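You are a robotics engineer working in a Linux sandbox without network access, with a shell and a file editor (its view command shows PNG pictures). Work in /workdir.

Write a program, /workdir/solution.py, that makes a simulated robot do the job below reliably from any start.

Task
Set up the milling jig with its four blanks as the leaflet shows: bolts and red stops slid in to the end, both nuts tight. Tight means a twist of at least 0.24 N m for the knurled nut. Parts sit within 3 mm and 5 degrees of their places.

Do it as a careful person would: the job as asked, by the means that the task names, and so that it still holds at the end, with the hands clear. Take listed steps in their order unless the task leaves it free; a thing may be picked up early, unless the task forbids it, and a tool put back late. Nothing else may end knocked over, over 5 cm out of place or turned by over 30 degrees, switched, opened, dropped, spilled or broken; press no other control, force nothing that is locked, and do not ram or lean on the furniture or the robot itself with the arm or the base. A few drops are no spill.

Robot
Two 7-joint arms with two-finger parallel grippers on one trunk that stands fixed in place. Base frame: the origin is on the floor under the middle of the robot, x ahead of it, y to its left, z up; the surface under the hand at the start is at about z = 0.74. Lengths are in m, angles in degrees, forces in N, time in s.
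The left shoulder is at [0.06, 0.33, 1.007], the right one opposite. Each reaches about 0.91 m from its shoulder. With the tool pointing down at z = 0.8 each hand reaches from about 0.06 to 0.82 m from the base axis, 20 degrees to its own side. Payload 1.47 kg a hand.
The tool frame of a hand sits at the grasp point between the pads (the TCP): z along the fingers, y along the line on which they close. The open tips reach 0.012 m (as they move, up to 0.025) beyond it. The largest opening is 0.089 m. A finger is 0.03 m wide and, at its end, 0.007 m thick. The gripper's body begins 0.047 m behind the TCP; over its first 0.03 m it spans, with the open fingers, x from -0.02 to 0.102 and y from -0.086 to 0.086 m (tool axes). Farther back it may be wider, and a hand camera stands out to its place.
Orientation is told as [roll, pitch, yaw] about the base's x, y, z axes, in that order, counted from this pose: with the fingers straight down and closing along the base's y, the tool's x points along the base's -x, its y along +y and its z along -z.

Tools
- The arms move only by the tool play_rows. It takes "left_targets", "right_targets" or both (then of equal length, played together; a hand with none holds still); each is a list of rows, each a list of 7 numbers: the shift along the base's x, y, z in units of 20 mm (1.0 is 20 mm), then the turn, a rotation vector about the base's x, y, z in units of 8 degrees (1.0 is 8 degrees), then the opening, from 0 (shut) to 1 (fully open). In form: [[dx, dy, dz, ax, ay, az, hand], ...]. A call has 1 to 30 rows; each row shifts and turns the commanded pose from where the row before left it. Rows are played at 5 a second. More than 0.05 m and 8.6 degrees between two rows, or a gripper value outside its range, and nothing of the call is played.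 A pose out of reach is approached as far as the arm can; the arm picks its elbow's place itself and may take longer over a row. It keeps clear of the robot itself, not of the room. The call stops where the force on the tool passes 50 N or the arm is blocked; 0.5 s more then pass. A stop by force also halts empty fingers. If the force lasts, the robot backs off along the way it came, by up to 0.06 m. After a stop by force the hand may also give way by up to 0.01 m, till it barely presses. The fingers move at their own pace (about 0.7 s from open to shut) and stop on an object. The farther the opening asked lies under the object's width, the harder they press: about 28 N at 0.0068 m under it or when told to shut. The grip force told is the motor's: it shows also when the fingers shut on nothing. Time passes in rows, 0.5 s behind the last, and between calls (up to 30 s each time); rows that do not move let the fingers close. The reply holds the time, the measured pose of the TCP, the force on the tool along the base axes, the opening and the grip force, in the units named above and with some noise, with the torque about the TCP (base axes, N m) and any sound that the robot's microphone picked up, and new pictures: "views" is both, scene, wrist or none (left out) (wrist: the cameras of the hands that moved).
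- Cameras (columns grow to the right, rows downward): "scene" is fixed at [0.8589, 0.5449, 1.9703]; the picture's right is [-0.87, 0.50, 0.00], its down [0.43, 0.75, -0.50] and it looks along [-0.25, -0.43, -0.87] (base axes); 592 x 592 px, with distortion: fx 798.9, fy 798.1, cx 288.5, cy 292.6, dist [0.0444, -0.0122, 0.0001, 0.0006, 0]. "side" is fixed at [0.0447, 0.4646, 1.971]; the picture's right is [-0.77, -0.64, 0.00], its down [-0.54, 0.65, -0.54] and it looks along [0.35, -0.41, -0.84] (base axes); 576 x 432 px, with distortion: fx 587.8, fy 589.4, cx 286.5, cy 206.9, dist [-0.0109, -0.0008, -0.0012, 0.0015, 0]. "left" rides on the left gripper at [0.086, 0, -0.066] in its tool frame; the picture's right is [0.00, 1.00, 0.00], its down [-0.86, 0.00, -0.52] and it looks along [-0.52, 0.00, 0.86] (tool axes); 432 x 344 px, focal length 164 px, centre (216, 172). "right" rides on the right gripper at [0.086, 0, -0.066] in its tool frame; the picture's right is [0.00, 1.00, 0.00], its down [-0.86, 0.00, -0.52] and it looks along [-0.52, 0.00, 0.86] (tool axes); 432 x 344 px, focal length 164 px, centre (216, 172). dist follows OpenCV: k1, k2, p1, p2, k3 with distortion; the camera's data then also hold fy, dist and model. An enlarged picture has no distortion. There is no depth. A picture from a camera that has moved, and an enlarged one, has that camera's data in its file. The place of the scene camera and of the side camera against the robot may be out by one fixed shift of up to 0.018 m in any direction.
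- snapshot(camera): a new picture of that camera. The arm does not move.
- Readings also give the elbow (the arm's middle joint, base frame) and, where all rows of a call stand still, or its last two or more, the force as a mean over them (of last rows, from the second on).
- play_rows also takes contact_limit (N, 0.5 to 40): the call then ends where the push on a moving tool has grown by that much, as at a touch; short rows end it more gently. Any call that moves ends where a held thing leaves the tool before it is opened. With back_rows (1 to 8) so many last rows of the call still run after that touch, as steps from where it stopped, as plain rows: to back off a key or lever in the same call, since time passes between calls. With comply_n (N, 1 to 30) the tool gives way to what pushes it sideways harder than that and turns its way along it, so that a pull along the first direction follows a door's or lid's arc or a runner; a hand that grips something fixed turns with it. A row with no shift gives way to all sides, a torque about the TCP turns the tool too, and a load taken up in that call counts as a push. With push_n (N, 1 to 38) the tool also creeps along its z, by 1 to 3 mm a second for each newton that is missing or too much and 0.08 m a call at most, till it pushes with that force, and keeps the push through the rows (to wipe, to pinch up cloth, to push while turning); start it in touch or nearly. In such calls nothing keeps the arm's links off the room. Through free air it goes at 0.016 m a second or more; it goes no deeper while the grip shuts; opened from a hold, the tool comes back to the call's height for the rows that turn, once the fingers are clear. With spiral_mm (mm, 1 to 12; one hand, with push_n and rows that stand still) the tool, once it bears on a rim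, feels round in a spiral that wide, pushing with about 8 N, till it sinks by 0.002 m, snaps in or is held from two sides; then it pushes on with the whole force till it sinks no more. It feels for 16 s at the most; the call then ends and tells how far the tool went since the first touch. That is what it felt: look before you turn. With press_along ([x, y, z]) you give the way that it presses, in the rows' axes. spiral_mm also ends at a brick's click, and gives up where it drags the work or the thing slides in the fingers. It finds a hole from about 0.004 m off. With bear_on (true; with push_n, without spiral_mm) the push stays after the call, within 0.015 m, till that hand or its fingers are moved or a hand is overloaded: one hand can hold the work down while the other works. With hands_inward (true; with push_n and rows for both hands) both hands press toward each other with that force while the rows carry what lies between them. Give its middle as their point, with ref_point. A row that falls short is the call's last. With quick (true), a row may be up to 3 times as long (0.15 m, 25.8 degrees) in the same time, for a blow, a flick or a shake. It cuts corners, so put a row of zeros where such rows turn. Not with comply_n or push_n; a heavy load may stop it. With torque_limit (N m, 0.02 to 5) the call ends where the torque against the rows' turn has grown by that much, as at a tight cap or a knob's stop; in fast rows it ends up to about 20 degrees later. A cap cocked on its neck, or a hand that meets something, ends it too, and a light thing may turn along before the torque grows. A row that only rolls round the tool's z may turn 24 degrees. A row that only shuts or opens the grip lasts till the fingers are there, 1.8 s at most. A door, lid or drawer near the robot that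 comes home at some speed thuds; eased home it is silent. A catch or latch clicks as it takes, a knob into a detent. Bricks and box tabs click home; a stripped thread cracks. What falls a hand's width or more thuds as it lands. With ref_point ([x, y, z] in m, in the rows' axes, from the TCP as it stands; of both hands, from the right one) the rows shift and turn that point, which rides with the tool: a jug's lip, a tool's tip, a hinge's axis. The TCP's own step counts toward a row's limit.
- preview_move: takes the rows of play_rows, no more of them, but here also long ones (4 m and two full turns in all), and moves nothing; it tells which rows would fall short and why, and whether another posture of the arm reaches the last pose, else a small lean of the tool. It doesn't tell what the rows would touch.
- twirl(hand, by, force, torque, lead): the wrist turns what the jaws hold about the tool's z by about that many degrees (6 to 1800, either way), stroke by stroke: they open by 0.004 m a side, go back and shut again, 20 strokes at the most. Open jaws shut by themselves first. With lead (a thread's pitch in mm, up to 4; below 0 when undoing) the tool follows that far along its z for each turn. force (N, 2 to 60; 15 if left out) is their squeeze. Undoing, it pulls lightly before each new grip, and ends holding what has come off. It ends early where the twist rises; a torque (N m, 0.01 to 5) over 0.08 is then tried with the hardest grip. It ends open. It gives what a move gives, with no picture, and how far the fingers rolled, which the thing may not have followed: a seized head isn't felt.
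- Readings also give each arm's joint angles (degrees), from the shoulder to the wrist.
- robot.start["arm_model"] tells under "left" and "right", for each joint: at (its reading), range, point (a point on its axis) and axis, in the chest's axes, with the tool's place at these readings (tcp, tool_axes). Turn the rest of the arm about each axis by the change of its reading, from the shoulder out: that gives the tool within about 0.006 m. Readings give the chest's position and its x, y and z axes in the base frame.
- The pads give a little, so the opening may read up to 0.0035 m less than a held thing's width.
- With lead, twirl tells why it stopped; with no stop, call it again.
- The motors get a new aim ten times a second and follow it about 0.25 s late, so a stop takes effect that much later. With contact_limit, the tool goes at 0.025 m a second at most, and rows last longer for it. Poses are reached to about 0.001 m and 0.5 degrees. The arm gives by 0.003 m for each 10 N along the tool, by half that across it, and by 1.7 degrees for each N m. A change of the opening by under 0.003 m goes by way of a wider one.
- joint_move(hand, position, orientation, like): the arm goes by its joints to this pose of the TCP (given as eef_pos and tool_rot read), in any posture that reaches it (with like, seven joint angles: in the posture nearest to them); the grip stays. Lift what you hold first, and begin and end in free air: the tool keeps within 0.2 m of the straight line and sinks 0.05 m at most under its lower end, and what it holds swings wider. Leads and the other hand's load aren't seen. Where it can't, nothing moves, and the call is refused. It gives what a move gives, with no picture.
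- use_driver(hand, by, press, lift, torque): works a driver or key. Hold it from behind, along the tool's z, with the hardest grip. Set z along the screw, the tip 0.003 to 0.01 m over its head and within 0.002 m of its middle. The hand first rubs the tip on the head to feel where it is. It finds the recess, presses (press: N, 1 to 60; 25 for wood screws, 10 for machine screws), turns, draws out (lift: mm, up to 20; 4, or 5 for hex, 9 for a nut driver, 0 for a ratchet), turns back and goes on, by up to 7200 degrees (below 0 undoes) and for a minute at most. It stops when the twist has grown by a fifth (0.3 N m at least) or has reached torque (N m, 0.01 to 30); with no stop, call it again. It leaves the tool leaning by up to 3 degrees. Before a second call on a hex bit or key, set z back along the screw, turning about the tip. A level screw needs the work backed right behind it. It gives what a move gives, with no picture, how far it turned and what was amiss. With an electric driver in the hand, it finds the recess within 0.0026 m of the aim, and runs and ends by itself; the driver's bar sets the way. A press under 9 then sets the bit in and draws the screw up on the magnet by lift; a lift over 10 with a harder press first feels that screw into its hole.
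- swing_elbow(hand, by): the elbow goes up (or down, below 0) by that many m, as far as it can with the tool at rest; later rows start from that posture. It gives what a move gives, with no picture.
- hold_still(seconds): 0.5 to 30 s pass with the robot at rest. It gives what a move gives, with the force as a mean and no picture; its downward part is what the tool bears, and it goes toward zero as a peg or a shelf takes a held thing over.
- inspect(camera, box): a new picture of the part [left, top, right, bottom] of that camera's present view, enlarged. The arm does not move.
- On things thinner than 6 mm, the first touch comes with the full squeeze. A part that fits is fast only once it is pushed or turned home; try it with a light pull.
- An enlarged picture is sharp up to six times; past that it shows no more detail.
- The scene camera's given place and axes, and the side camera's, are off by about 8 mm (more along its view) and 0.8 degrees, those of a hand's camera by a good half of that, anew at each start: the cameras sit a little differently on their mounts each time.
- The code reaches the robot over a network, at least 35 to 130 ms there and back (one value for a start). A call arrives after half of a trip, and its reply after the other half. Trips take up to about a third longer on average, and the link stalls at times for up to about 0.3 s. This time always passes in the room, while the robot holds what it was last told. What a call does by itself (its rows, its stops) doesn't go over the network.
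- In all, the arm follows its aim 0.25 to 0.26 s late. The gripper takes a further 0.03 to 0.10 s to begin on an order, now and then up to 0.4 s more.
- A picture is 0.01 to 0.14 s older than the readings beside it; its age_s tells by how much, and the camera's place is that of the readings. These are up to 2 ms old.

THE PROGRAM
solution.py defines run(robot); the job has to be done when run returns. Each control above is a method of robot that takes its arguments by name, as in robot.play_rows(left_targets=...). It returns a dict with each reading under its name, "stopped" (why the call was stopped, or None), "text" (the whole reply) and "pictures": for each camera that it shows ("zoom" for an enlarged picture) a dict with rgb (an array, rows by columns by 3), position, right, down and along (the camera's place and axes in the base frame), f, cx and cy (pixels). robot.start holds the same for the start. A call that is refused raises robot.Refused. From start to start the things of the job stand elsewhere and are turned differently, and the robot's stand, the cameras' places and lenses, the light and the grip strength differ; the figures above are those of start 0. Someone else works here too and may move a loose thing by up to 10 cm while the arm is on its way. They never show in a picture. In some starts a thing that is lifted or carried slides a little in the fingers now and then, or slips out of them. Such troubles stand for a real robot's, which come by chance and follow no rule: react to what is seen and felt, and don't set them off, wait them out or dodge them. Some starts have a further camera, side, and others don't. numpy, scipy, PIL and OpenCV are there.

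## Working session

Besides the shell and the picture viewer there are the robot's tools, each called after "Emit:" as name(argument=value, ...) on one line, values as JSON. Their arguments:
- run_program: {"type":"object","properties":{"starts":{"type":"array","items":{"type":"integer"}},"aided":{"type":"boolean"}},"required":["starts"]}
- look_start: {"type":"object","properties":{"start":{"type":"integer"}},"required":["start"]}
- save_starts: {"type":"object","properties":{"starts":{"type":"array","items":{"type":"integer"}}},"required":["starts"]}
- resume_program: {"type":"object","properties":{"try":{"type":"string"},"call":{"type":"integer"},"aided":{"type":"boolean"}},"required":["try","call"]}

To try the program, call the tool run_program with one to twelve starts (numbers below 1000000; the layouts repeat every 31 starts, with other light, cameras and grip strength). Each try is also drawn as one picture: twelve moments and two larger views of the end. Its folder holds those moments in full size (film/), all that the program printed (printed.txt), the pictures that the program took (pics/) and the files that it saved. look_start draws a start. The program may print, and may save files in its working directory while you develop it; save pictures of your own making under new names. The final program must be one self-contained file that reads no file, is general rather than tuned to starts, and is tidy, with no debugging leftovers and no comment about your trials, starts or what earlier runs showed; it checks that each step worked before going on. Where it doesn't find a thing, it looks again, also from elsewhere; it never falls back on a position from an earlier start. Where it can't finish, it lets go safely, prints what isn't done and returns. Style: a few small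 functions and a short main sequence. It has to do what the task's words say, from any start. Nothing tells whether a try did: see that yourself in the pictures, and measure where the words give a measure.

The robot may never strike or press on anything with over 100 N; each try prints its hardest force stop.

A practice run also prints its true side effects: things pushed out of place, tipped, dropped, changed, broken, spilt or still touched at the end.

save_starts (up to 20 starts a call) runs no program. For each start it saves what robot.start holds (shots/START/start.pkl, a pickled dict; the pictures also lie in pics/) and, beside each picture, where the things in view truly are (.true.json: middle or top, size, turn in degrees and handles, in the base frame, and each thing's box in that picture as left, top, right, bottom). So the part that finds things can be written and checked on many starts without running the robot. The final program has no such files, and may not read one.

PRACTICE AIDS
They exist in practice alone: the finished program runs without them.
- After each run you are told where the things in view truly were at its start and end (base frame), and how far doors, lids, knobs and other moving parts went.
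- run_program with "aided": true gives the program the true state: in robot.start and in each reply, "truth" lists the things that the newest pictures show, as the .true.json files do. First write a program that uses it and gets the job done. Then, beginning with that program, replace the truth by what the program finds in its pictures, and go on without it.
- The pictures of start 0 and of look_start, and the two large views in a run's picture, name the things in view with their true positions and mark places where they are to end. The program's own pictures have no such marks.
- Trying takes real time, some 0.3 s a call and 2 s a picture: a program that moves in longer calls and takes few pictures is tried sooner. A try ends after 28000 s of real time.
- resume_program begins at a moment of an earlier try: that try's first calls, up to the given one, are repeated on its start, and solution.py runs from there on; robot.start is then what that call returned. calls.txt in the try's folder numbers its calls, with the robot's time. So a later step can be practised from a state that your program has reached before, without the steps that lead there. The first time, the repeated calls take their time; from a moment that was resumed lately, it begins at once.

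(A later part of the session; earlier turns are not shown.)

```bash
cd /workdir && cat src/b_vision.py
```

```text
# ---------------------------------------------------------------- pictures

SLIDE = np.eye(6)[[0, 1]]
SLIDE_AND_TURN = np.eye(6)[[0, 1, 5]]
SHIFT_AND_TURN = np.eye(6)[[0, 1, 2, 5]]


class View:
    """A picture of a hand camera, with the hand's state at that moment."""

    def __init__(self, arm, picture, wide):
        self.arm, self.rgb, self.f = arm, picture["rgb"], picture["f"]
        self.centre = np.array([picture["cx"], picture["cy"]]) - 0.5
        self.told = np.eye(4)
        axes = np.c_[picture["right"], picture["down"], picture["along"]]
        self.told[:3] = np.c_[Rotation.from_matrix(axes).as_matrix(), picture["position"]]
        self.bias = (self.told @ inv(LENS))[:3, 3] - arm.read("eef_pos")
        self.fingers = finger(arm.opening) + [PALM]
        smooth = cv2.GaussianBlur(self.rgb.astype(np.float32), (0, 0), 0.7)
        if wide:
            arm.wood = wood_colour(smooth, arm.wood)
        self.image = smooth / arm.wood
        self.fields = {}

    @property
    def pose(self):
        return self.arm.frame @ self.told @ self.arm.mount

    def project(self, points):
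        """Pixels of points, and how they move (column, row) for each m along the base axes."""
        pose = self.pose
        local = (points - pose[:3, 3]) @ pose[:3, :3]
        depth = np.maximum(local[:, 2:], 1e-3)
        flat = local[:, :2] / depth
        slope = (pose[:3, :2].T - flat[:, :, None] * pose[:3, 2]) * (self.f / depth)[:, :, None]
        return flat * self.f + self.centre, slope

    def behind_fingers(self, points):
        to_tool = LENS @ inv(self.arm.frame @ self.told)
        local, eye = apply(to_tool, points), apply(to_tool, self.pose[:3, 3])
        local[:, 1] = abs(local[:, 1])
        return hidden(self.fingers, local, eye * [1, 0, 1], -0.0008)

    def edges(self, shape, pose, others=()):
        """A shape's edges in view: points, pixels, normals, and the pixels' slopes."""
        eye = self.pose[:3, 3]
        edges = shape.edges(apply(inv(pose), eye))
        points = apply(pose, edges[:, :3])
        pixels, slope = self.project(points)
        along = np.einsum("nij,nj->ni", slope, edges[:, 3:] @ pose[:3, :3].T)
        normals = along[:, ::-1] * [1, -1] / (norm(along, axis=1)[:, None] + 1e-9)
        seen = ((pixels > 3) & (pixels < np.array(self.rgb.shape[1::-1]) - 4)).all(1)
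        seen &= norm(along, axis=1) > 0.25 * norm(slope[:, 0], axis=1)
        seen &= ~self.behind_fingers(points)
        for other in others:
            if apart(other.pose, pose) < 0.3:
                seen &= ~other.hides(points, eye, 0.001)
        return points[seen], pixels[seen], normals[seen], slope[seen]

    def shows(self, thing, others):
        """Whether enough of a thing would be seen, and from near enough, to judge it."""
        eye = self.pose[:3, 3]
        if apart(self.pose, thing.pose) > 1.3 * (eye[2] - TABLE):
            return False
        whole = thing.shape.edges(apply(inv(thing.pose), eye))
        return len(self.edges(thing.shape, thing.pose, others)[0]) > 0.5 * len(whole)

    @cached_property
    def shade(self):
        return np.log(self.image + 0.3)

    def field(self, blur):
        """Edge strength (0 to 1) and doubled edge angle at each pixel, as one complex number."""
        blur = round(max(blur, 0.5) * 2) / 2
        if blur not in self.fields:
            gx, gy = (cv2.Sobel(self.shade, -1, *order, scale=1 / 8) for order in ((1, 0), (0, 1)))
            strength = (gx * gx + gy * gy).sum(2) + 0.03 ** 2
            pair = np.dstack([(gx * gx - gy * gy).sum(2), 2 * (gx * gy).sum(2)]) / strength[..., None]
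            pair = cv2.GaussianBlur(pair, (0, 0), blur)
            self.fields[blur] = pair[..., 0] + 1j * pair[..., 1]
        return self.fields[blur]

    @cached_property
    def nearby(self):
        """For each of twelve directions of an edge's normal, how strong an edge lies near each pixel."""
        disc = cv2.getStructuringElement(cv2.MORPH_ELLIPSE, (11, 11))
        strengths = (np.maximum(0, (self.field(0) * np.exp(-1j * np.pi * k / 6)).real) for k in range(12))
        return np.array([cv2.GaussianBlur(cv2.dilate(strength, disc), (0, 0), 1.7) for strength in strengths])

    def shifted(self, points, pixels, slope, shifts):
        """The rows and columns at which points are seen after each of these shifts."""
        axis, eye = self.pose[:3, 2:].T
        farther = 1 + np.outer(1 / ((points - eye) @ axis), shifts @ axis)
        columns, rows = np.rint(pixels[:, :, None] + slope @ shifts.T / farther[:, None]).astype(int).swapaxes(0, 1)
        return rows.clip(0, self.rgb.shape[0] - 1), columns.clip(0, self.rgb.shape[1] - 1)

    def nearest_edges(self, pixels, normals, reach):
        """How far along each normal the picture has an edge, and whether it has one."""
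        steps = np.arange(-reach - 1, reach + 1.1, 0.5)
        spots = pixels[:, None, None] + normals[:, None, None] * steps[:, None, None]
        spots = spots + (normals[:, ::-1] * [1, -1])[:, None, None] * np.array([-1, 0, 1])[:, None]
        where = spots[..., 1], spots[..., 0]
        profile = np.dstack([map_coordinates(self.shade[..., c], where, order=1, mode="nearest").mean(2)
                             for c in range(3)])
        strength, steps = norm(profile[:, 2:] - profile[:, :-2], axis=2), steps[1:-1]
        a, b, c = strength[:, :-2], strength[:, 1:-1], strength[:, 2:]
        merit = np.where((b >= a) & (b >= c) & (b > 0.02), b ** 0.5 * np.exp(-(steps[1:-1] / reach) ** 2), 0)
        best = np.arange(len(pixels)), merit.argmax(1)
        fine = 0.25 * (a - c)[best] / np.minimum((a - 2 * b + c)[best], -1e-9)
        return steps[1:-1][best[1]] + np.clip(fine, -0.25, 0.25), merit[best] > 0

    @cached_property
    def colours(self):
        """For each colour, how much each pixel has it (0 to 1), times and beside the pixel's weight."""
        r, g, b = self.shade.transpose(2, 0, 1)
        warm, green, light = r - b, g - (r + b) / 2, self.image.mean(2)
        blue, red = ramp(-warm, 0.5, 0.65), ramp(-green, 0.1, 0.2) * ramp(warm, -0.3, -0.1)
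        shares = {"blue": blue, "red": red, "yellow": ramp(green, 0.06, 0.14),
                  "bronze": ramp(warm, 0.06, 0.2) * (1 - red),
                  "metal": np.maximum(ramp(-warm, 0.12, 0.26), ramp(-light, -0.45, -0.3)) * (1 - blue) * (1 - red)}
        rows, columns = np.mgrid[:light.shape[0]:4, :light.shape[1]:4]
        rays = np.c_[(np.c_[columns.ravel(), rows.ravel()] - self.centre) / self.f, np.ones(rows.size)]
        steep = ramp(-rays @ self.pose[2, :3] / norm(rays, axis=1), 0.4, 1) ** 3
        weight = (steep * ~self.behind_fingers(apply(self.pose, rays))).reshape(rows.shape)
        weight = cv2.resize(cv2.erode(weight, np.ones((3, 3))), light.shape[::-1])
        return {name: np.dstack([share * weight, weight]).astype(np.float32) for name, share in shares.items()}


def wood_colour(image, before):
    """The table's colour in a picture, or the earlier one where too little of the table shows."""
    pixels = image[:200:3, ::3].reshape(-1, 3)
    r, g, b = (pixels / (pixels.sum(1, keepdims=True) + 1)).T
    wood = (abs(r - b - 0.17) < 0.09) & (abs(g - (r + b) / 2) < 0.03) & (pixels.sum(1) > 90)
    return np.median(pixels[wood], axis=0) if wood.mean() > 0.1 else before


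def robust_solve(slopes, misses, scale, damping):
    """Least squares in which misses well beyond the scale count less and less."""
    step = np.zeros(slopes.shape[1])
    for _ in range(8):
        weighted = slopes.T / (1 + ((misses - slopes @ step) / scale) ** 2)
        step = np.linalg.solve(weighted @ slopes + np.diag(damping), weighted @ misses)
    return step


def edge_misses(view, shape, pose, reach, others=()):
    """Points of a shape's edges, how their pixels move across the edge, and the pixels they miss it by."""
    points, pixels, normals, slope = view.edges(shape, pose, others)
    misses, found = view.nearest_edges(pixels, normals, reach)
    return points[found], np.einsum("ni,nij->nj", normals, slope)[found], misses[found]


def twist_slopes(points, gradients, centre):
    return np.hstack([gradients, np.cross(points - centre, gradients)])


def refine(views, shape, pose, freedom, others=(), reaches=(6, 4, 3, 2, 2)):
    """Move a pose within the given twists till the shape's edges lie on those of the pictures."""
    for reach in reaches:
        points, gradients, misses = (np.concatenate(column) for column in
                                     zip(*(edge_misses(view, shape, pose, reach, others) for view in views)))
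        slopes = twist_slopes(points, gradients, pose[:3, 3]) @ freedom.T
        damping = 100 + 1e5 * (freedom[:, :3] ** 2).sum(1)
        pose = twisted(pose, robust_solve(slopes, misses, reach / 4, damping) @ freedom)
    return pose


def agreement(views, shape, pose, shifts, blur, others=()):
    """For each shift of the pose: how well the pictures' edges agree with the shape's (0 to 1)."""
    total, count = np.zeros(len(shifts)), 20
    for view in views:
        points, pixels, normals, slope = view.edges(shape, pose, others)
        field = view.field(blur * view.f / norm(pose[:3, 3] - view.told[:3, 3]))
        total += ((normals @ [1, -1j]) ** 2 @ field[view.shifted(points, pixels, slope, shifts)]).real
        count += len(points)
    return total / count


def likeness(views, shape, pose, shifts):
    """Like agreement, but quicker, and it bears with a pose that is only roughly right."""
    total, count = np.zeros(len(shifts)), 5
    for view in views:
        points, pixels, normals, slope = (column[::4] for column in view.edges(shape, pose))
        directions = np.rint(np.angle(normals @ [1, 1j]) * 12 / np.pi).astype(int) % 12
        total += view.nearby[(directions[:, None], *view.shifted(points, pixels, slope, shifts))].sum(0)
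        count += len(points)
    return total / count


def quality(views, shape, pose, others=()):
    return agreement(views, shape, pose, np.zeros((1, 3)), 0, others)[0]


def worst_quality(views, thing, others):
    return min(quality([view], thing.shape, thing.pose, others) for view in views)


def search(views, shape, poses, axes, span, step, others=()):
    """The best few of these poses, each shifted by up to the span along the two axes."""
    grid = np.array(list(product(spaced(-span, span, step), repeat=2))) @ axes
    scores = np.array([agreement(views, shape, pose, grid, step / 2, others) for pose in poses])
    return [at(*grid[scores[i].argmax()]) @ poses[i] for i in np.argsort(-scores.max(1))[:3]]


def best_fit(views, shape, poses, freedom, others, reaches=(6, 4, 3, 2, 2)):
    """The best of these poses once each is refined, and the quality of that fit."""
    fits = [refine(views, shape, pose, freedom, others, reaches) for pose in poses]
    return max(((pose, quality(views, shape, pose, others)) for pose in fits), key=lambda fit: fit[1])


def locate(views, shape, guess, span, turns=(0,), others=(), step=0.001):
    """The pose of a thing that rests near the guess, and the quality of that fit."""
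    middle = Thing(shape, guess).middle
    poses = [at(*middle, turn) @ at(*-middle) @ guess for turn in turns]
    freedom = SLIDE_AND_TURN if shape.period or tilt(guess) > 20 else SLIDE
    return best_fit(views, shape, search(views, shape, poses, SLIDE[:, :3], span, step, others), freedom, others)


def locate_anyhow(views, shape, point, others):
    """The pose of a thing that lies or leans in any way near this point."""
    grid = np.array(list(product(*(spaced(-span, span, 0.005) for span in (0.04, 0.04, 0.03)))))
    poses = [at(*point) @ attitude for attitude in shape.attitudes]
    scores = np.array([likeness(views, shape, pose, grid) for pose in poses])
    poses = [at(*grid[scores[i].argmax()]) @ poses[i] for i in np.argsort(-scores.max(1))[:10]]
    for _ in range(2):
        pose = best_fit(views, shape, poses, np.eye(6), others, reaches=(9, 7, 5, 4, 3, 2, 2))[0]
        poses = [pose @ at(yaw=spin) for spin in range(0, shape.period or 1, 20)]
    return pose


def spot_jig(view, guess, turns):
    """The jig's pose as one picture shows it, and the quality of that fit."""
    pose = locate([view], JIG_TOP, guess, 0.03, turns, step=0.004)[0]
    pose = refine([view], JIG_TOP, pose, SHIFT_AND_TURN, reaches=(8, 5, 3, 2))
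    return pose, quality([view], JIG_TOP, pose)


def calibrate(arm, views, jig):
    """Find how the camera sits on its mount, and how the arm's own frame lies to the jig."""
    def correct(sightings, scale):
        slopes = []
        for view, points, gradients, _ in sightings:
            mount = twist_slopes(points, gradients, view.pose[:3, 3]) @ np.kron(np.eye(2), view.pose[:3, :3])
            slopes.append(-np.c_[mount, twist_slopes(points, gradients, jig[:3, 3])])
        misses = np.concatenate([sighting[3] for sighting in sightings])
        step = robust_solve(np.vstack(slopes), misses, scale, ([1e5] * 3 + [1e4] * 3) * 2)
        arm.mount = arm.mount @ twisted(np.eye(4), step[:6])
        arm.frame = twisted(jig, step[6:]) @ inv(jig) @ arm.frame

    rough = []
    for view in views:
        pose, score = spot_jig(view, jig, (0,))
        points, pixels, normals, slope = view.edges(JIG_TOP, jig)
        misses = ((view.project(apply(pose @ inv(jig), points))[0] - pixels) * normals).sum(1)
        log2("   spot", (pose - jig)[:3, 3] * 1000, score)  # DBG
        if score > 0.5:
            rough.append((view, points, np.einsum("ni,nij->nj", normals, slope), misses))
    if rough:
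        correct(rough, 5)
        for reach in (8, 6, 4, 3, 2, 2):
            correct([(view, *edge_misses(view, JIG_TOP, jig, reach)) for view in views], reach / 4)


# ---------------------------------------------------------------- the table seen from above

CELL, CORNER, CELLS = 0.002, np.array([0.15, -0.8]), (480, 800)


def layer(views, colour, z):
    """How much of a colour the pictures show at each cell of the level plane at this height."""
    total = 0
    for view in views:
        camera = view.pose
        plane = np.c_[[0, CELL, 0], [CELL, 0, 0], np.r_[CORNER, z] - camera[:3, 3]]
        lens = np.array([[view.f, 0, view.centre[0]], [0, view.f, view.centre[1]], [0, 0, 1]])
        total = total + cv2.warpPerspective(view.colours[colour], lens @ camera[:3, :3].T @ plane, CELLS[::-1],
                                            flags=cv2.INTER_LINEAR | cv2.WARP_INVERSE_MAP)
    return total[..., 0] / (total[..., 1] + 0.01)


def stencil(points, rim):
    """A filter that answers 1 where a colour fills the outline of these points and no more."""
    half = int(abs(points[:, :2]).max() / CELL) + rim + 2
    inside = np.zeros((2 * half + 1,) * 2, np.uint8)
    inside[tuple(np.rint(points[:, :2] / CELL).astype(int).T + half)] = 1
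    inside = cv2.morphologyEx(inside, cv2.MORPH_CLOSE, np.ones((7, 7), np.uint8))
    disc = cv2.getStructuringElement(cv2.MORPH_ELLIPSE, (2 * rim + 1,) * 2)
    around = cv2.dilate(inside, disc) - inside
    return (inside / inside.sum() - around / around.sum()).astype(np.float32)


def blobs(shares, points, turns, rim, count):
    """The places (x, y, turn, score) where the outline of these points best fits a layer."""
    scores = np.array([cv2.filter2D(shares, -1, stencil(apply(at(yaw=turn), points), rim)) for turn in turns])
    best = scores.max(0)
    peaks = np.argwhere((best == maximum_filter(best, 11)) & (best > 0.1))
    peaks = peaks[np.argsort(-best[tuple(peaks.T)])[:count]]
    return [(*(CORNER + CELL * peak), turns[scores[:, peak[0], peak[1]].argmax()], best[tuple(peak)])
            for peak in peaks]
```

```bash
cd /workdir && cat src/c_arm.py src/d_bench.py
```

```text
# ---------------------------------------------------------------- arms

FULL_OPENING = 0.089
ROW_UNITS = np.array([0.02] * 3 + [np.radians(8)] * 3)


class Trouble(Exception):
    """A step went wrong; it may be tried again."""


def tool_at(x, y, z, yaw, lean=0.0):
    return at(x, y, z, yaw, lean) @ DOWN


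def raised(pose, by):
    return at(z=by) @ pose


def aimed(point, yaw, lean, distance):
    """The tool pose from which the camera looks straight at a point."""
    pose = tool_at(0, 0, 0, yaw, lean)
    return at(*point - apply(pose @ LENS, [0, 0, distance])) @ pose


def eased(count):
    """Shares of a way after each of so many rows, gentle at both ends."""
    speed = np.minimum(1, np.minimum(np.arange(count) + 0.7, np.arange(count)[::-1] + 0.6) / 1.7)
    return np.cumsum(speed) / speed.sum()


class Arm:
    def __init__(self, robot, name):
        self.robot, self.name, self.side = robot, name, 1 if name == "left" else -1
        self.reply = robot.start
        self.asked = self.opening
        self.mount, self.frame = np.eye(4), np.eye(4)       # corrections, found by calibrate
        self.bias = np.zeros(3)                             # of the camera's readings against the tool's
        self.wood = np.array([140, 115, 85], np.float32)    # the table's colour in its camera
        self.load, self.width = None, 0.0                   # the thing held, posed in the tool frame
        self.scatter, self.readings = np.zeros(6), 1        # from the pose read to the pose commanded
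        self.failures = []                                  # the poses at which it came to grief
        self.home = tool_at(0.36, 0.56 * self.side, 1.02, 90 * self.side)

    def read(self, key):
        return np.array(self.reply[f"{self.name}_{key}"])

    @property
    def pose(self):
        return self.frame @ at(*self.read("eef_pos") + self.bias, *self.read("tool_rot")[::-1]) @ DOWN

    @property
    def aim(self):
        """The commanded pose; the tool comes to rest a little off it, differently each time."""
        return twisted(self.pose, self.scatter)

    @property
    def opening(self):
        return float(self.read("opening"))

    @property
    def shoulder(self):
        return apply(self.frame, [0.06, 0.33 * self.side, 1.007])

    def bearing(self, pose):
        x, y = pose[:2, 3] - self.shoulder[:2]
        return np.degrees(np.arctan2(y, x))

    def winding(self, pose):
        """The hand's turn against the arm; the wrist's stops are near 0 and 360."""
        return (np.degrees(np.arctan2(-pose[0, 1], pose[1, 1])) - self.bearing(pose)) % 360

    def slack(self, pose):
        """How much farther the arm could stretch at this pose; below 0 if it doesn't get there."""
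        wound, lean = abs(self.winding(pose) - 180), tilt(pose @ DOWN)
        if wound > (172 if lean < 8 else 135) or (lean > 45 and wound < 70):     # there the wrist would hang low
            return -1.0
        axis = pose[:3, 2]
        hub = pose[:3, 3] - 0.247 * axis - self.shoulder
        along = hub @ axis
        stretch = np.hypot(along, norm(hub - along * axis) - 0.076)
        return min(0.645 - stretch, stretch - 0.17)

    def failure(self, pose, what):
        self.failures.append(pose)
        return Trouble(f"the {self.name} hand {what}")

    def has_failed(self, pose):
        """How often something went wrong with the hand turned like this, at this place or over it."""
        return sum(apart(pose, other) < 0.03 and norm((pose - other)[:3, :3]) < 0.6 for other in self.failures)

    def way(self, start, end, wound):
        """The poses after each row of a straight move that keeps the wrist, wound so far, within its stops."""
        first, last = (np.r_[pose[:3, 3], angles(pose @ DOWN)] for pose in (start, end))
        change = last - first
        change[3:] = wrapped(change[3:])
        if abs(change[3]) > 12 or apart(start, end) > 0.08:
            change[3] = self.winding(end) - wound + self.bearing(end) - self.bearing(start)
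        count = 1
        while np.diff(eased(count), prepend=0).max() * max(norm(change[:3]) / 0.045, norm(change[3:]) / 8.3) > 1:
            count += 1
        return [at(*first + share * change) @ DOWN for share in eased(count)]

    def row(self, twist=(0,) * 6):
        step = (twist / ROW_UNITS).reshape(2, 3) @ self.frame[:3, :3]
        return step.ravel().tolist() + [min(1.0, self.asked / FULL_OPENING)]

    def rows(self, *poses, stride=1):
        rows, last, wound = [], self.aim, 180 + self.side * self.read("joint angles")[6]
        for goal in poses:
            for pose in self.way(last, goal, wound + wrapped(self.winding(last) - wound))[::-stride][::-1]:
                rows.append(self.row(twist_between(last, pose)))
                last, wound = pose, wound + wrapped(self.winding(pose) - wound)
        return rows

    def manages(self, *poses):
        """Whether the arm would get through these poses, for its joints and for the rest of the robot."""
        try:
            reply = self.robot.preview_move(**{f"{self.name}_targets": self.rows(*poses, stride=6)})
        except self.robot.Refused as refusal:  # DBG
            log("TROUBLE", "preview refused", refusal); return False  # DBG
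        except self.robot.Refused:
            return False
        log2("      preview", len(poses), reply["text"][:200])  # DBG
        return "fall short" not in reply["text"]

    def call(self, control, **options):
        """Use a control of the robot; the answer is why it was stopped, or None."""
        try:
            self.reply = getattr(self.robot, control)(**options)
        except self.robot.Refused as refusal:
            raise Trouble(f"the {self.name} arm refused: {refusal}") from None
        log_call(self, control, options)  # DBG
        self.scatter, self.readings = np.zeros(6), 1
        return self.reply["stopped"]

    def follow(self, aim, readings, rows, stopped):
        """Keep track of the commanded pose through these rows, as a running mean over the readings."""
        twists = (np.array(rows)[:, :6].reshape(-1, 2, 3) @ self.frame[:3, :3].T).reshape(-1, 6) * ROW_UNITS
        for twist in twists:
            aim = twisted(aim, twist)
        scatter, moved = twist_between(self.pose, aim) * [1, 1, 0, 1, 1, 1], twists.any()
        if stopped:
            scatter -= twists[-1] * (scatter @ twists[-1]) / (twists[-1] @ twists[-1] + 1e-12)
        log2("        scatter", (scatter * [1e3, 1e3, 1e3, 57, 57, 57]).round(1), readings)  # DBG
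        if norm(scatter[:3]) < 0.004 and norm(scatter[3:]) < 0.025:
            self.scatter, self.readings = scatter * (1 - moved / (readings + 1)), min(7, readings + moved)

    def play(self, rows, **options):
        for first in range(0, len(rows), 30):
            aim, readings, batch = self.aim, self.readings, rows[first:first + 30]
            stopped = self.call("play_rows", **{f"{self.name}_targets": batch}, **options)
            if "push_n" not in options:
                self.follow(aim, readings, batch, stopped)
            if self.load and self.opening < self.width - 0.006:
                name, self.load = self.load.shape.name, None
                raise Trouble(f"a {name} slipped out of the {self.name} hand")
            if stopped:
                return stopped

    def move(self, *poses):
        """Move through free air."""
        stopped = self.play(self.rows(*poses) + [self.row()])
        if stopped:
            raise self.failure(poses[-1], f"was stopped: {stopped}")

    def feel(self, shift, force):
        """Move slowly, and more so at both ends; the answer is whether the tool touched something."""
        count = int(norm(shift) / 0.0015) + 1
        marks = [mark for mark in range(count + 1) if mark <= 9 or mark >= count - 7 or mark % 20 == 0]
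        rows = [self.row(np.r_[shift * step / count, 0, 0, 0]) for step in np.diff(marks)]
        return self.play(rows, contact_limit=force) is not None

    def way_to(self, pose):
        return (pose - self.aim)[:3, 3]

    def reach(self, pose):
        for _ in range(3):
            if norm(self.way_to(pose)) < 0.004 and norm(pose - self.pose) < 0.03:
                return
            self.move(pose)
        raise self.failure(pose, "doesn't get to its place")

    def grip(self, opening):
        self.asked = opening
        self.play([self.row()])

    def regrip(self, shift):
        """Let the load stand by itself for a moment, grip it again and shift it."""
        self.asked = self.width + 0.005
        loose, self.asked = [self.row()] * 3, 0
        self.play(loose + [self.row(), self.row(np.r_[shift, 0, 0, 0])])

    def straighten_elbow(self):
        """Bring the elbow back over the line from shoulder to hand, with the hand where it is."""
        joints, pose = self.read("joint angles"), self.pose
        like = [-self.side * self.bearing(pose), joints[1] * np.cos(np.radians(joints[2])), 0, joints[3], 0,
                joints[5], self.side * (self.winding(pose) - 180)]
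        self.call("joint_move", hand=self.name, position=self.read("eef_pos").tolist(),
                  orientation=self.read("tool_rot").tolist(), like=[float(angle) for angle in like])

    def look(self):
        return View(self, self.robot.snapshot(camera=self.name)["pictures"][self.name], wide=True)

    def look_at(self, point, radius):
        """An enlarged picture of a ball around this point."""
        x, y, depth = apply(inv(self.pose @ LENS), point)
        size = np.array([216, 172])
        half = size * np.clip(163.5 * radius * norm([x, y, depth]) / depth ** 2 / 172, 1 / 6, 1)
        middle = np.clip(size + 163.5 * np.array([x, y]) / depth, half, 2 * size - half)
        box = [int(round(value)) for value in (*middle - half, *middle + half)]
        return View(self, self.robot.inspect(camera=self.name, box=box)["pictures"]["zoom"], wide=False)


# ---------------------------------------------------------------- what stands where

def find_jig(views):
    """The jig's pose, roughly, or None."""
    fits = [(None, 0.5)]
    for x, y, turn, _ in blobs(layer(views, JIG.colour, TABLE + JIG.level), JIG.skin, range(-20, 21, 5), 8, 3):
        guess = at(x, y, TABLE, turn)
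        for view in sorted(views, key=lambda view: apart(view.pose, guess))[:2]:
            fits.append(spot_jig(view, guess, (-3, 0, 3)))
    log("jig", [(fit[0][:3, 3], fit[1]) for fit in fits[1:]])  # DBG
    pose = max(fits, key=lambda fit: fit[1])[0]
    return None if pose is None else raised(pose, TABLE - pose[2, 3])


def find_furniture(views, jig):
    """The leaflet behind the jig, and the bin."""
    leaflet, score = locate(views, LEAFLET, jig @ at(0.2, pitch=30), 0.12, range(-24, 25, 2), step=0.006)
    log("leaflet", leaflet[:2, 3], angles(leaflet), score)  # DBG
    furniture = [Thing(LEAFLET, leaflet)]
    for x, y, turn, _ in blobs(layer(views, BIN.colour, TABLE + BIN.level), BIN.skin, [0], 8, 1):
        pose, score = locate(views, BIN, at(x, y, TABLE, turn), 0.08, range(-12, 13, 3), step=0.005)
        log("bin", x, y, pose[:2, 3], angles(pose)[0], score)  # DBG
        if score > 0.3:
            furniture.append(Thing(BIN, pose))
    return furniture


def sightings(views, rest, known):
    """Places where a part seems to rest in this way, each with the weight of its evidence."""
    shape = rest.shape
    shares = layer(views, shape.colour, rest.middle[2] if rest.toppled else TABLE + shape.level)
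    for x, y, turn, _ in blobs(shares, rest.skin, rest.turns(15)[:12], 3, shape.count + 6):
        thing = Thing(shape, at(x, y, 0, turn) @ rest.pose)
        if any(other.covers(thing) for other in known):
            continue
        near = sorted((view for view in views if view.shows(thing, known)),
                      key=lambda view: apart(view.pose, thing.pose))[:3]
        if near:
            span = 0.02 if rest.toppled else 0.008
            thing.pose, score = locate(near, shape, thing.pose, span, rest.turns(15), known, step=0.002)
            log2("   seen", shape.name, thing.middle[:2], round(tilt(thing.pose)), angles(thing.pose)[0], score)  # DBG
            if score > 0.3:
                yield (score - 0.25) * len(shape.edges(UP)), thing


def recognise(views, thing, known):
    """Find how a sighted part rests, from close pictures; the answer is the quality of that fit, and the part."""
    fits = [locate(views, thing.shape, at(*thing.middle[:2]) @ rest.pose, 0.024, rest.turns(4), known, step=0.002)
            for rest in thing.shape.rests]
    pose, score = max(fits, key=lambda fit: fit[1])
    log("   recognise", thing.shape.name, Thing(thing.shape, pose).middle, round(tilt(pose)), angles(pose)[0], [fit[1] for fit in fits])  # DBG
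    for view in views: dump("recognise_" + thing.shape.name, view, (thing.shape, pose, known))  # DBG
    part = Thing(thing.shape, pose)
    return min(score, worst_quality(views, part, known) + 0.15), part


class Bench:
    """The arms, and all that is known of the table."""

    def __init__(self, robot):
        self.arms = [Arm(robot, "left"), Arm(robot, "right")]
        self.arm = self.arms[1]     # the one at work; the other waits at home
        self.jig, self.furniture, self.loose, self.mounted = None, [], [], []
        self.searches = 0           # in vain, one after the other

    def imagined(self, loose, more=()):
        """The table with only these loose parts, and with more seats filled."""
        bench = copy(self)
        bench.loose, bench.mounted = list(loose), self.mounted + list(more)
        return bench

    def things(self, *but):
        return [thing for thing in [Thing(JIG, self.jig)] + self.furniture + self.loose + self.mounted
                if thing not in but]

    def missing(self, shape):
        return shape.count - sum(part.shape is shape for part in self.loose + self.mounted + [self.arm.load] if part)

    @property
    def complete(self):
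        return not any(self.missing(shape) for shape in PARTS)

    def has_gone(self, part, view):
        others = self.things(part)
        return (view.shows(part, others)
                and locate([view], part.shape, part.pose, 0.004, others=others, step=0.002)[1] < 0.3)

    def note(self, thing, gone=()):
        """Take a sighting into the list of loose parts: as one of those gone from their places, or as a new one."""
        was = [part for part in gone if part.shape is thing.shape]
        if not (self.is_free(thing, gone) and (was or self.missing(thing.shape))):
            return False
        if was:
            part = min(was, key=lambda part: apart(part.pose, thing.pose))
            log("   moved", part.shape.name, part.pose[:2, 3], thing.pose[:2, 3], round(tilt(thing.pose)))  # DBG
            part.pose = thing.pose
            gone.remove(part)
        else:
            log("   found", thing.shape.name, thing.pose[:2, 3], round(tilt(thing.pose)))  # DBG
            self.loose.append(thing)
        return True

    def could_hold(self, part):
        """Whether a part would be over the table, and not where another is."""
        return (part.skin[:, 2].min() > TABLE - 0.004
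                and all(norm(part.middle - other.middle) > 0.012 for other in self.loose + self.mounted))

    def nooks(self, near):
        """Points around a pose where a part may have come to rest on or against something, the nearest first."""
        skins = np.vstack([thing.skin for thing in self.things()])
        feet = KDTree(skins[skins[:, 2] < TABLE + 0.05])
        points = [np.r_[near[:2, 3] + step, TABLE + 0.037] for step in product(spaced(-0.24, 0.24, 0.08), repeat=2)]
        return sorted((point for point in points if feet.query(point)[0] < 0.065),
                      key=lambda point: norm(point - near[:3, 3]))

    def is_free(self, thing, gone):
        """Whether a thing would be on the table, and not where another is."""
        x, y, _ = apply(inv(self.jig), thing.middle)
        return (-0.35 < x < 0.4 and abs(y) < 0.66
                and not any(other.covers(thing) or thing.covers(other) for other in self.things(*gone)))
```

```bash
cd /workdir && cat src/e_plan.py
```

```text
# ---------------------------------------------------------------- planning

GAP = 0.005         # air between each finger and a part before the grip
CRUISE = 0.145      # all but the leaflet is lower than this
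HANG = 0.027        # of the empty fingers under the TCP
AMPLE = 0.007       # more room than this is no better
STYLES = sorted(product((0, 12, 24, 36), (0, -0.005, 0.005, -0.01, 0.01)),
                key=lambda style: style[0] / 12000 + abs(style[1]) / 5)       # lean, and shift along the pads
LEANS = -30, -21, -12, 0, 15, 30, 45, 60, 69                                  # of the hand at a toppled part
BITES = sorted((abs(shift) / 8 + (0.008 - depth) / 3, shift, depth)           # cost, that shift, and depth
               for shift, depth in product((0, -0.006, 0.006, -0.011, 0.011), (0.008, 0.005, 0.0025)))


@dataclass(eq=False)
class Seat(Thing):
    """A part where it is to end, and the pose at which the last, straight part of its way begins."""
    entry: np.ndarray

    @property
    def path(self):
        shares = spaced(0, 1, 0.25) if apart(self.pose, self.entry) > 0.01 else [1]
        return [self.entry + share * (self.pose - self.entry) for share in shares]


@dataclass
class Plan:
    merit: float
    room: float
    arm: Arm
    part: Thing
    grasp: np.ndarray       # the tool in the part's frame
    width: float
    seat: Seat
    turn: float = 0.0       # of the part in its seat

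    @property
    def tool(self):
        return self.part.pose @ self.grasp

    def hover(self, margin):
        """The tool drawn up along its pads, till its fingertips are so far over the part."""
        rise = self.part.skin[:, 2].max() - lowest(self.tool, self.width)[0] + margin
        way = UP - self.tool[:3, 1] * self.tool[2, 1]
        return at(*way * rise / way[2]) @ self.tool


def seats(jig):
    """The seats in the order of the leaflet."""
    def slid(shape, x, y, half):
        return Seat(shape, jig @ at(x, y, APRON), jig @ at(MOUTH - half - 0.005, y, APRON))

    def lowered(shape, x, y, z, rim, yaw=0):
        return Seat(shape, jig @ at(x, y, z, yaw), jig @ at(x, y, rim + 0.004, yaw))

    return ([slid(BOLT, 0, y, 0.014) for y in SLOTS] + [slid(STOP, -0.0365, y, 0.0225) for y in SLOTS]
            + [lowered(PIN, PIN_HOLE, 0, APRON, PLATE)]
            + [lowered(LINER, 0, y, APRON, PLATE) for y in BORES]
            + [lowered(BLANK, 0, y, APRON, 0.054) for y in BORES]
            + [lowered(CLAMP, 0, y, 0.082, 0.12, 90) for y in SLOTS]
            + [lowered(WASHER, 0, y, 0.096, 0.12) for y in SLOTS]
            + [lowered(NUT, 0, y, 0.104, 0.12) for y in SLOTS])


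def grasps(shape, lean, shift):
    """For each turn of the hand about a part: the tool in the part's frame, and the part's width."""
    x, z = shape.grip
    height = max(z, 0.001 + 0.015 * np.sin(np.radians(lean)))
    if height + shift * np.tan(np.radians(lean)) > z + 0.0025:
        return {}
    turns = range(0, 360, 90 if len(shape.widths) > 1 else 10)
    widths = {turn: shape.widths[turn // 90 % len(shape.widths)] for turn in turns}
    return {turn: (at(x, 0, height, turn) @ tool_at(shift, 0, 0, 0, lean) @ at(z=-tip_depth(width)), width)
            for turn, width in widths.items()}


@cache
def hand_bounds(width):
    fingers = finger(width)
    low, high = (np.array([getattr(box, end) for box in fingers + HAND]) for end in ("low", "high"))
    high[:len(fingers), 1] += GAP
    return low.T[..., None], high.T[..., None]


def lowest(tool, width):
    """The height of the lowest corner of each of the hand's boxes, the fingertips first."""
    low, high = (bounds[..., 0].T * tool[2, :3] for bounds in hand_bounds(width))
    return tool[2, 3] + np.minimum(low, high) @ [1, 0, 1] - abs(high[:, 1])


def clearance(tool, width, points):
    """How near the hand comes to those points that are not under its fingertips."""
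    local = tool[:3, :3].T @ (points[points[:, 2] > lowest(tool, width)[0] - 0.001] - tool[:3, 3]).T
    local[1] = abs(local[1])
    local = local[:, None, (local[1] < 0.09) & (local[0] > -0.07) & (local[0] < 0.12)]
    low, high = hand_bounds(width)
    return np.maximum(low - local, local - high).max(0).min(initial=1.0)


def overhead(tool, hang):
    """The pose above this one in which all that hangs so far under the tool clears the parts."""
    return raised(tool, max(0, TABLE + CRUISE + hang - tool[2, 3]))


def in_front(tool, jig):
    """This pose, drawn back from the leaflet."""
    return at(x=min(0, jig[0, 3] + 0.08 - tool[0, 3])) @ tool


def obstacles(bench, pose, *but, reach=0.06):
    points = np.vstack([thing.skin for thing in bench.things(*but)])
    return points[norm(points[:, :2] - pose[:2, 3], axis=1) < reach + 1.5 * (points[:, 2] - TABLE)]


def room(bench, arm, poses, grasp, width, points):
    """The least room of an arm that comes down to the first of a part's poses and goes through the rest."""
    tools = [pose @ grasp for pose in poses]
    above = overhead(tools[0], (tools[0] - poses[0])[2, 3])
    tools.append(in_front(above, bench.jig))
    if any(arm.slack(tool) < 0.006 for tool in (above, tools[0], *tools[-2:])):
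        return -1.0
    return min(AMPLE, *(clearance(tool, width, points) for tool in tools)) - 0.0045 * arm.has_failed(tools[0])


def best_plan(bench, parts, seat=None, styles=STYLES, but=None):
    """The best way to take one of these parts, and to bring it to the seat if one is given."""
    shape, best, least_cost = parts[0].shape, Plan(-1, -1, *[None] * 6), 1
    points = {thing: obstacles(bench, thing.pose, thing, but) for thing in parts + [seat] if thing}
    for lean, shift in styles:
        cost, options = lean / 12000 + abs(shift) / 5, grasps(shape, lean, shift)
        if AMPLE - cost <= best.room - least_cost:
            break
        for arm in bench.arms:
            def ways(thing, poses):
                rooms = {turn: room(bench, arm, poses, *option, points[thing]) for turn, option in options.items()}
                return [(turn, value, arm.winding(poses[0] @ options[turn][0]))
                        for turn, value in rooms.items() if value > -1]

            puts = ways(seat, seat.path) if seat else [(0, AMPLE, 180)]
            takes = [(part, *way) for part in parts if puts for way in ways(part, [part.pose])]
            waking = 0.0005 * (apart(arm.pose, arm.home) < 0.02)
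            for (part, a, take, first), (b, put, last) in product(takes, puts):
                turning = abs(first - 180) + abs(last - 180) / 2 + abs(first - last)
                crossing = max(0, -arm.side * part.pose[1, 3] - 0.1)
                merit = min(take, put) - cost - turning / 500000 - crossing / 200 - waking
                if merit > best.merit and not (seat and shape.period and (b - a) % shape.period):
                    best, least_cost = Plan(merit, min(take, put), arm, part, *options[a], seat, b - a), cost
    return best


def free_spots(bench, part, near):
    """Places on the table with room around them, the nearest first."""
    others = KDTree(np.vstack([thing.skin[:, :2] for thing in bench.things(part)]))
    spots = [at(*bench.jig[:2, 3] + place) for place in product(spaced(-0.29, -0.01, 0.04), spaced(-0.48, 0.48, 0.04))]
    return sorted((spot for spot in spots if others.query(spot[:2, 3])[0] > 0.07), key=lambda spot: apart(spot, near))


def plan_aside(bench, part, seat=None):
    """A way to set a part down on a free spot, from which it can then go to the seat if one is given."""
    if part.toppled:
        return None
    enough, best = min(0.005, best_plan(bench, [part]).room - 0.001), None
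    for spot in free_spots(bench, part, at(0.45, (part.pose[1, 3] + (seat or part).pose[1, 3]) / 4))[:40]:
        for turn in range(0, part.shape.period or 1, 30):
            pose = spot @ at(z=TABLE, yaw=turn)
            if seat and best_plan(bench, [Thing(part.shape, pose)], seat, STYLES[:1], but=part).room < 0.002:
                continue
            plan = best_plan(bench, [part], Seat(part.shape, pose, raised(pose, 0.006)), but=part)
            best = plan if best is None or plan.merit > best.merit else best
            if best.room >= enough:
                return best
    return best


def reaches(bench, arm, *tools):
    """Whether an arm would get down to each of these poses in turn, and up again."""
    ways = [(in_front(overhead(tool, HANG), bench.jig), overhead(tool, HANG)) for tool in tools]
    return arm.manages(*(pose for tool, (front, over) in zip(tools, ways) for pose in (front, over, tool, over, front)))


def placings(bench, plan, rest):
    """The plan with its part set down in this way, for each of the nearest free spots at which the hand has room."""
    def has_room(pose):
        return room(bench, plan.arm, [pose], plan.grasp, plan.width, points) > 0.004

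    points = np.vstack([thing.skin for thing in bench.things(plan.part)])
    spots = free_spots(bench, plan.part, at(0.45, plan.part.pose[1, 3] * 0.8))[:60:3]
    poses = (spot @ at(yaw=turn) @ rest for spot, turn in product(spots, sorted(range(-180, 180, 45), key=abs)))
    if lowest(rest @ plan.grasp, plan.width).min() > TABLE - 0.002:
        for pose in islice(filter(has_room, poses), 24):
            yield replace(plan, seat=Seat(plan.part.shape, pose, raised(pose, 0.006)))


def plan_release(bench):
    """A way to set the load down on a free spot: upright, or else as it hangs."""
    arm, shape = bench.arm, bench.arm.load.shape
    plan = Plan(0, 0, arm, Thing(shape, arm.pose @ arm.load.pose), inv(arm.load.pose), arm.width, None)
    for turned in (at(yaw=angles(plan.part.pose)[0]), plan.part.pose):
        for placing in placings(bench, plan, shape.resting(turned)):
            if reaches(bench, arm, placing.seat.pose @ plan.grasp):
                return placing
    raise Trouble(f"there is no free spot for the {shape.name}")


def pinches(part):
    """Lines along which the fingers can close on a toppled part, the best first: point, direction and width."""
    shape, up = part.shape, part.pose[2, :3]
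    x, z = shape.grip
    lines = [line for solid in shape.solids for line in solid.pinches(up)] + [((x, 0, z), UP, shape.height)]
    lines.sort(key=lambda line: norm(np.array([x, 0, z + 0.008]) - line[0]) + abs(up @ line[1]) / 30)
    return [(apply(part.pose, point if way is not UP else [x, 0, width / 2]), part.pose[:3, :3] @ way, width)
            for point, way, width in lines if abs(up @ way) < 0.6 and width + 2 * GAP < FULL_OPENING]


def turns_to_rest(part, frame, rising):
    """Turns about the y of this frame after which a part can be set down: nearer to upright, or else as it lies."""
    x, y, z = part.pose[:3, 2] @ frame[:3, :3]
    shape, lean = part.shape, np.degrees(np.arctan2(x, z))
    if abs(y) > 0.7:
        return [] if rising else [0]
    if not rising:
        return [min((side * tilt(rest.pose) - lean for rest in shape.rests for side in (1, -1)), key=abs)]
    goal = 90 if abs(lean) > 125 else shape.settles if abs(lean) > 60 else 0
    return {goal - lean, -goal - lean}


def lying_grasps(part, point, way, rising):
    """Poses of the fingertips that pinch a toppled part along this line, each with how the part is to rest."""
    for x, y, z in (way, -way):
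        yaw = np.degrees(np.arctan2(-x, y))
        frame = at(*point, yaw, roll=np.degrees(np.arcsin(z)))
        for turn in turns_to_rest(part, frame, rising):
            rest = part.shape.resting(at(yaw=yaw, pitch=turn) @ inv(frame) @ part.pose)
            yield from ((frame @ tool_at(0, 0, 0, 0, lean), rest) for lean in LEANS)


def best_bite(bench, arm, part, tips, width, rest, points):
    """The best plan to take a part with the fingertips at or a little beside this pose."""
    best = Plan(-1, -1, *[None] * 6)
    for cost, shift, depth in BITES:
        tool = tips @ at(shift, 0, depth - tip_depth(width))
        grasp = inv(part.pose) @ tool
        cost += max(tilt(tool @ DOWN), tilt(rest @ grasp @ DOWN)) / 30000 + abs(arm.winding(tool) - 180) / 100000
        if AMPLE - cost <= best.merit or arm.slack(tool) < 0:
            break
        if (min(*lowest(tool, width), *lowest(rest @ grasp, width)) > TABLE + 0.0008
                and clearance(tool, width + 0.004, part.skin) > 0.0012):
            space = room(bench, arm, [part.pose], grasp, width, points)
            best = max(best, Plan(space - cost, space, arm, part, grasp, width, None), key=lambda plan: plan.merit)
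    return best


def lying_plans(bench, part, pinch, rising, least, suits=None):
    """Ways with this much room to pinch a toppled part and to set it down, turned toward upright or as it suits."""
    (point, way, width), points = pinch, obstacles(bench, part.pose, part, reach=0.3)
    plans = [(best_bite(bench, arm, part, tips, width, rest, points), rest)
             for (tips, rest), arm in product(lying_grasps(part, point, way, rising), bench.arms)]
    for plan, rest in sorted(plans, key=lambda pair: -pair[0].merit)[:6]:
        if plan.room > least and reaches(bench, plan.arm, plan.tool):
            for placing in placings(bench, plan, rest):
                pose = placing.seat.pose
                if (rising or suits(pose)) and reaches(bench, plan.arm, plan.tool, pose @ plan.grasp):
                    yield placing


def plan_righting(bench, part, least):
    """A way to stand a toppled part up, or else to lay it where that can be done; None if there is none."""
    def suits(pose):
        laid = Thing(part.shape, pose)
        return next(patience, 0) and any(any(lying_plans(without, laid, pinch, True, 0.003))
                                         for pinch in pinches(laid)[:2])

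    without = bench.imagined(other for other in bench.loose if other is not part)
    lines, patience = pinches(part), iter(range(100, 0, -1))
    for first, rising in product(range(0, len(lines), 4), (True, False)):
        for pinch in lines[first:first + 4]:
            for plan in lying_plans(bench, part, pinch, rising, least, suits):
                return plan


def plan_clearing(bench, part):
    """A way to set aside a standing part that keeps the hands from a toppled one."""
    standing = [other for other in bench.loose if not other.toppled]
    plan = standing and plan_righting(bench.imagined(set(bench.loose) - set(standing)), part, 0.003)
    if plan:
        aside = plan_aside(bench, min(standing, key=lambda other: clearance(plan.tool, plan.width, other.skin)))
        return aside if aside and aside.room > -0.003 else None


def plan_recovery(bench, part):
    return plan_righting(bench, part, 0.003) or plan_clearing(bench, part) or plan_righting(bench, part, -0.002)


def must_go_first(bench, seat, part):
    """A loose part that stands in the way to a seat, or that can't be taken once the seat is filled."""
    way = KDTree(Thing(seat.shape, seat.entry).skin)
    now, later = bench.imagined([]), bench.imagined([], [seat])
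    for other in bench.loose:
        high = other.skin[other.skin[:, 2] > seat.entry[2, 3] + 0.001]
        if other is part or other.toppled or apart(other.pose, seat.pose) > 0.16:
            continue
        if len(high) and way.query(high)[0].min() < 0.015:
            return other
        left = best_plan(later, [other]).room
        if left < 0.003 and left < best_plan(now, [other]).room - 0.001:
            return other


def detours(bench, parts, seat, styles):
    """Moves that may make more room, each with the room that it has and makes."""
    easiest = best_plan(bench, parts)
    if easiest.arm:
        yield plan_aside(bench, easiest.part, seat), AMPLE
    for other in bench.loose:
        if other not in parts and any(apart(other.pose, thing.pose) < 0.13 for thing in parts + [seat]):
            rest = bench.imagined(part for part in bench.loose if part is not other)
            made = max(best_plan(rest, parts, seat, styles).room,
                       best_plan(rest, parts).room if easiest.room < 0.003 else -1)
            if made > easiest.room + 0.001 or easiest.room >= 0.003:
                yield plan_aside(bench, other), made


def next_plan(bench, seat):
    """The next move toward filling a seat: straight there, or first onto a free spot."""
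    parts = [part for part in bench.loose if part.shape is seat.shape and not part.toppled]
    if not parts:
        raise Trouble(f"no {seat.shape.name} stands ready")
    styles = STYLES[:1] if seat.shape is NUT else STYLES
    plan = best_plan(bench, parts, seat, styles)
    first = must_go_first(bench, seat, plan.part)
    if first:
        plan = plan_aside(bench, first, seat if first in parts else None) or plan
    elif plan.room < 0.003:
        best = plan.room + 0.001
        for detour, made in detours(bench, parts, seat, styles):
            if detour and min(detour.room, made) > best:
                plan, best = detour, min(detour.room, made) + 0.001
            if best > 0.004:
                break
    if plan.room < -0.003:
        raise Trouble(f"no hand gets at a {seat.shape.name}")
    return plan
```

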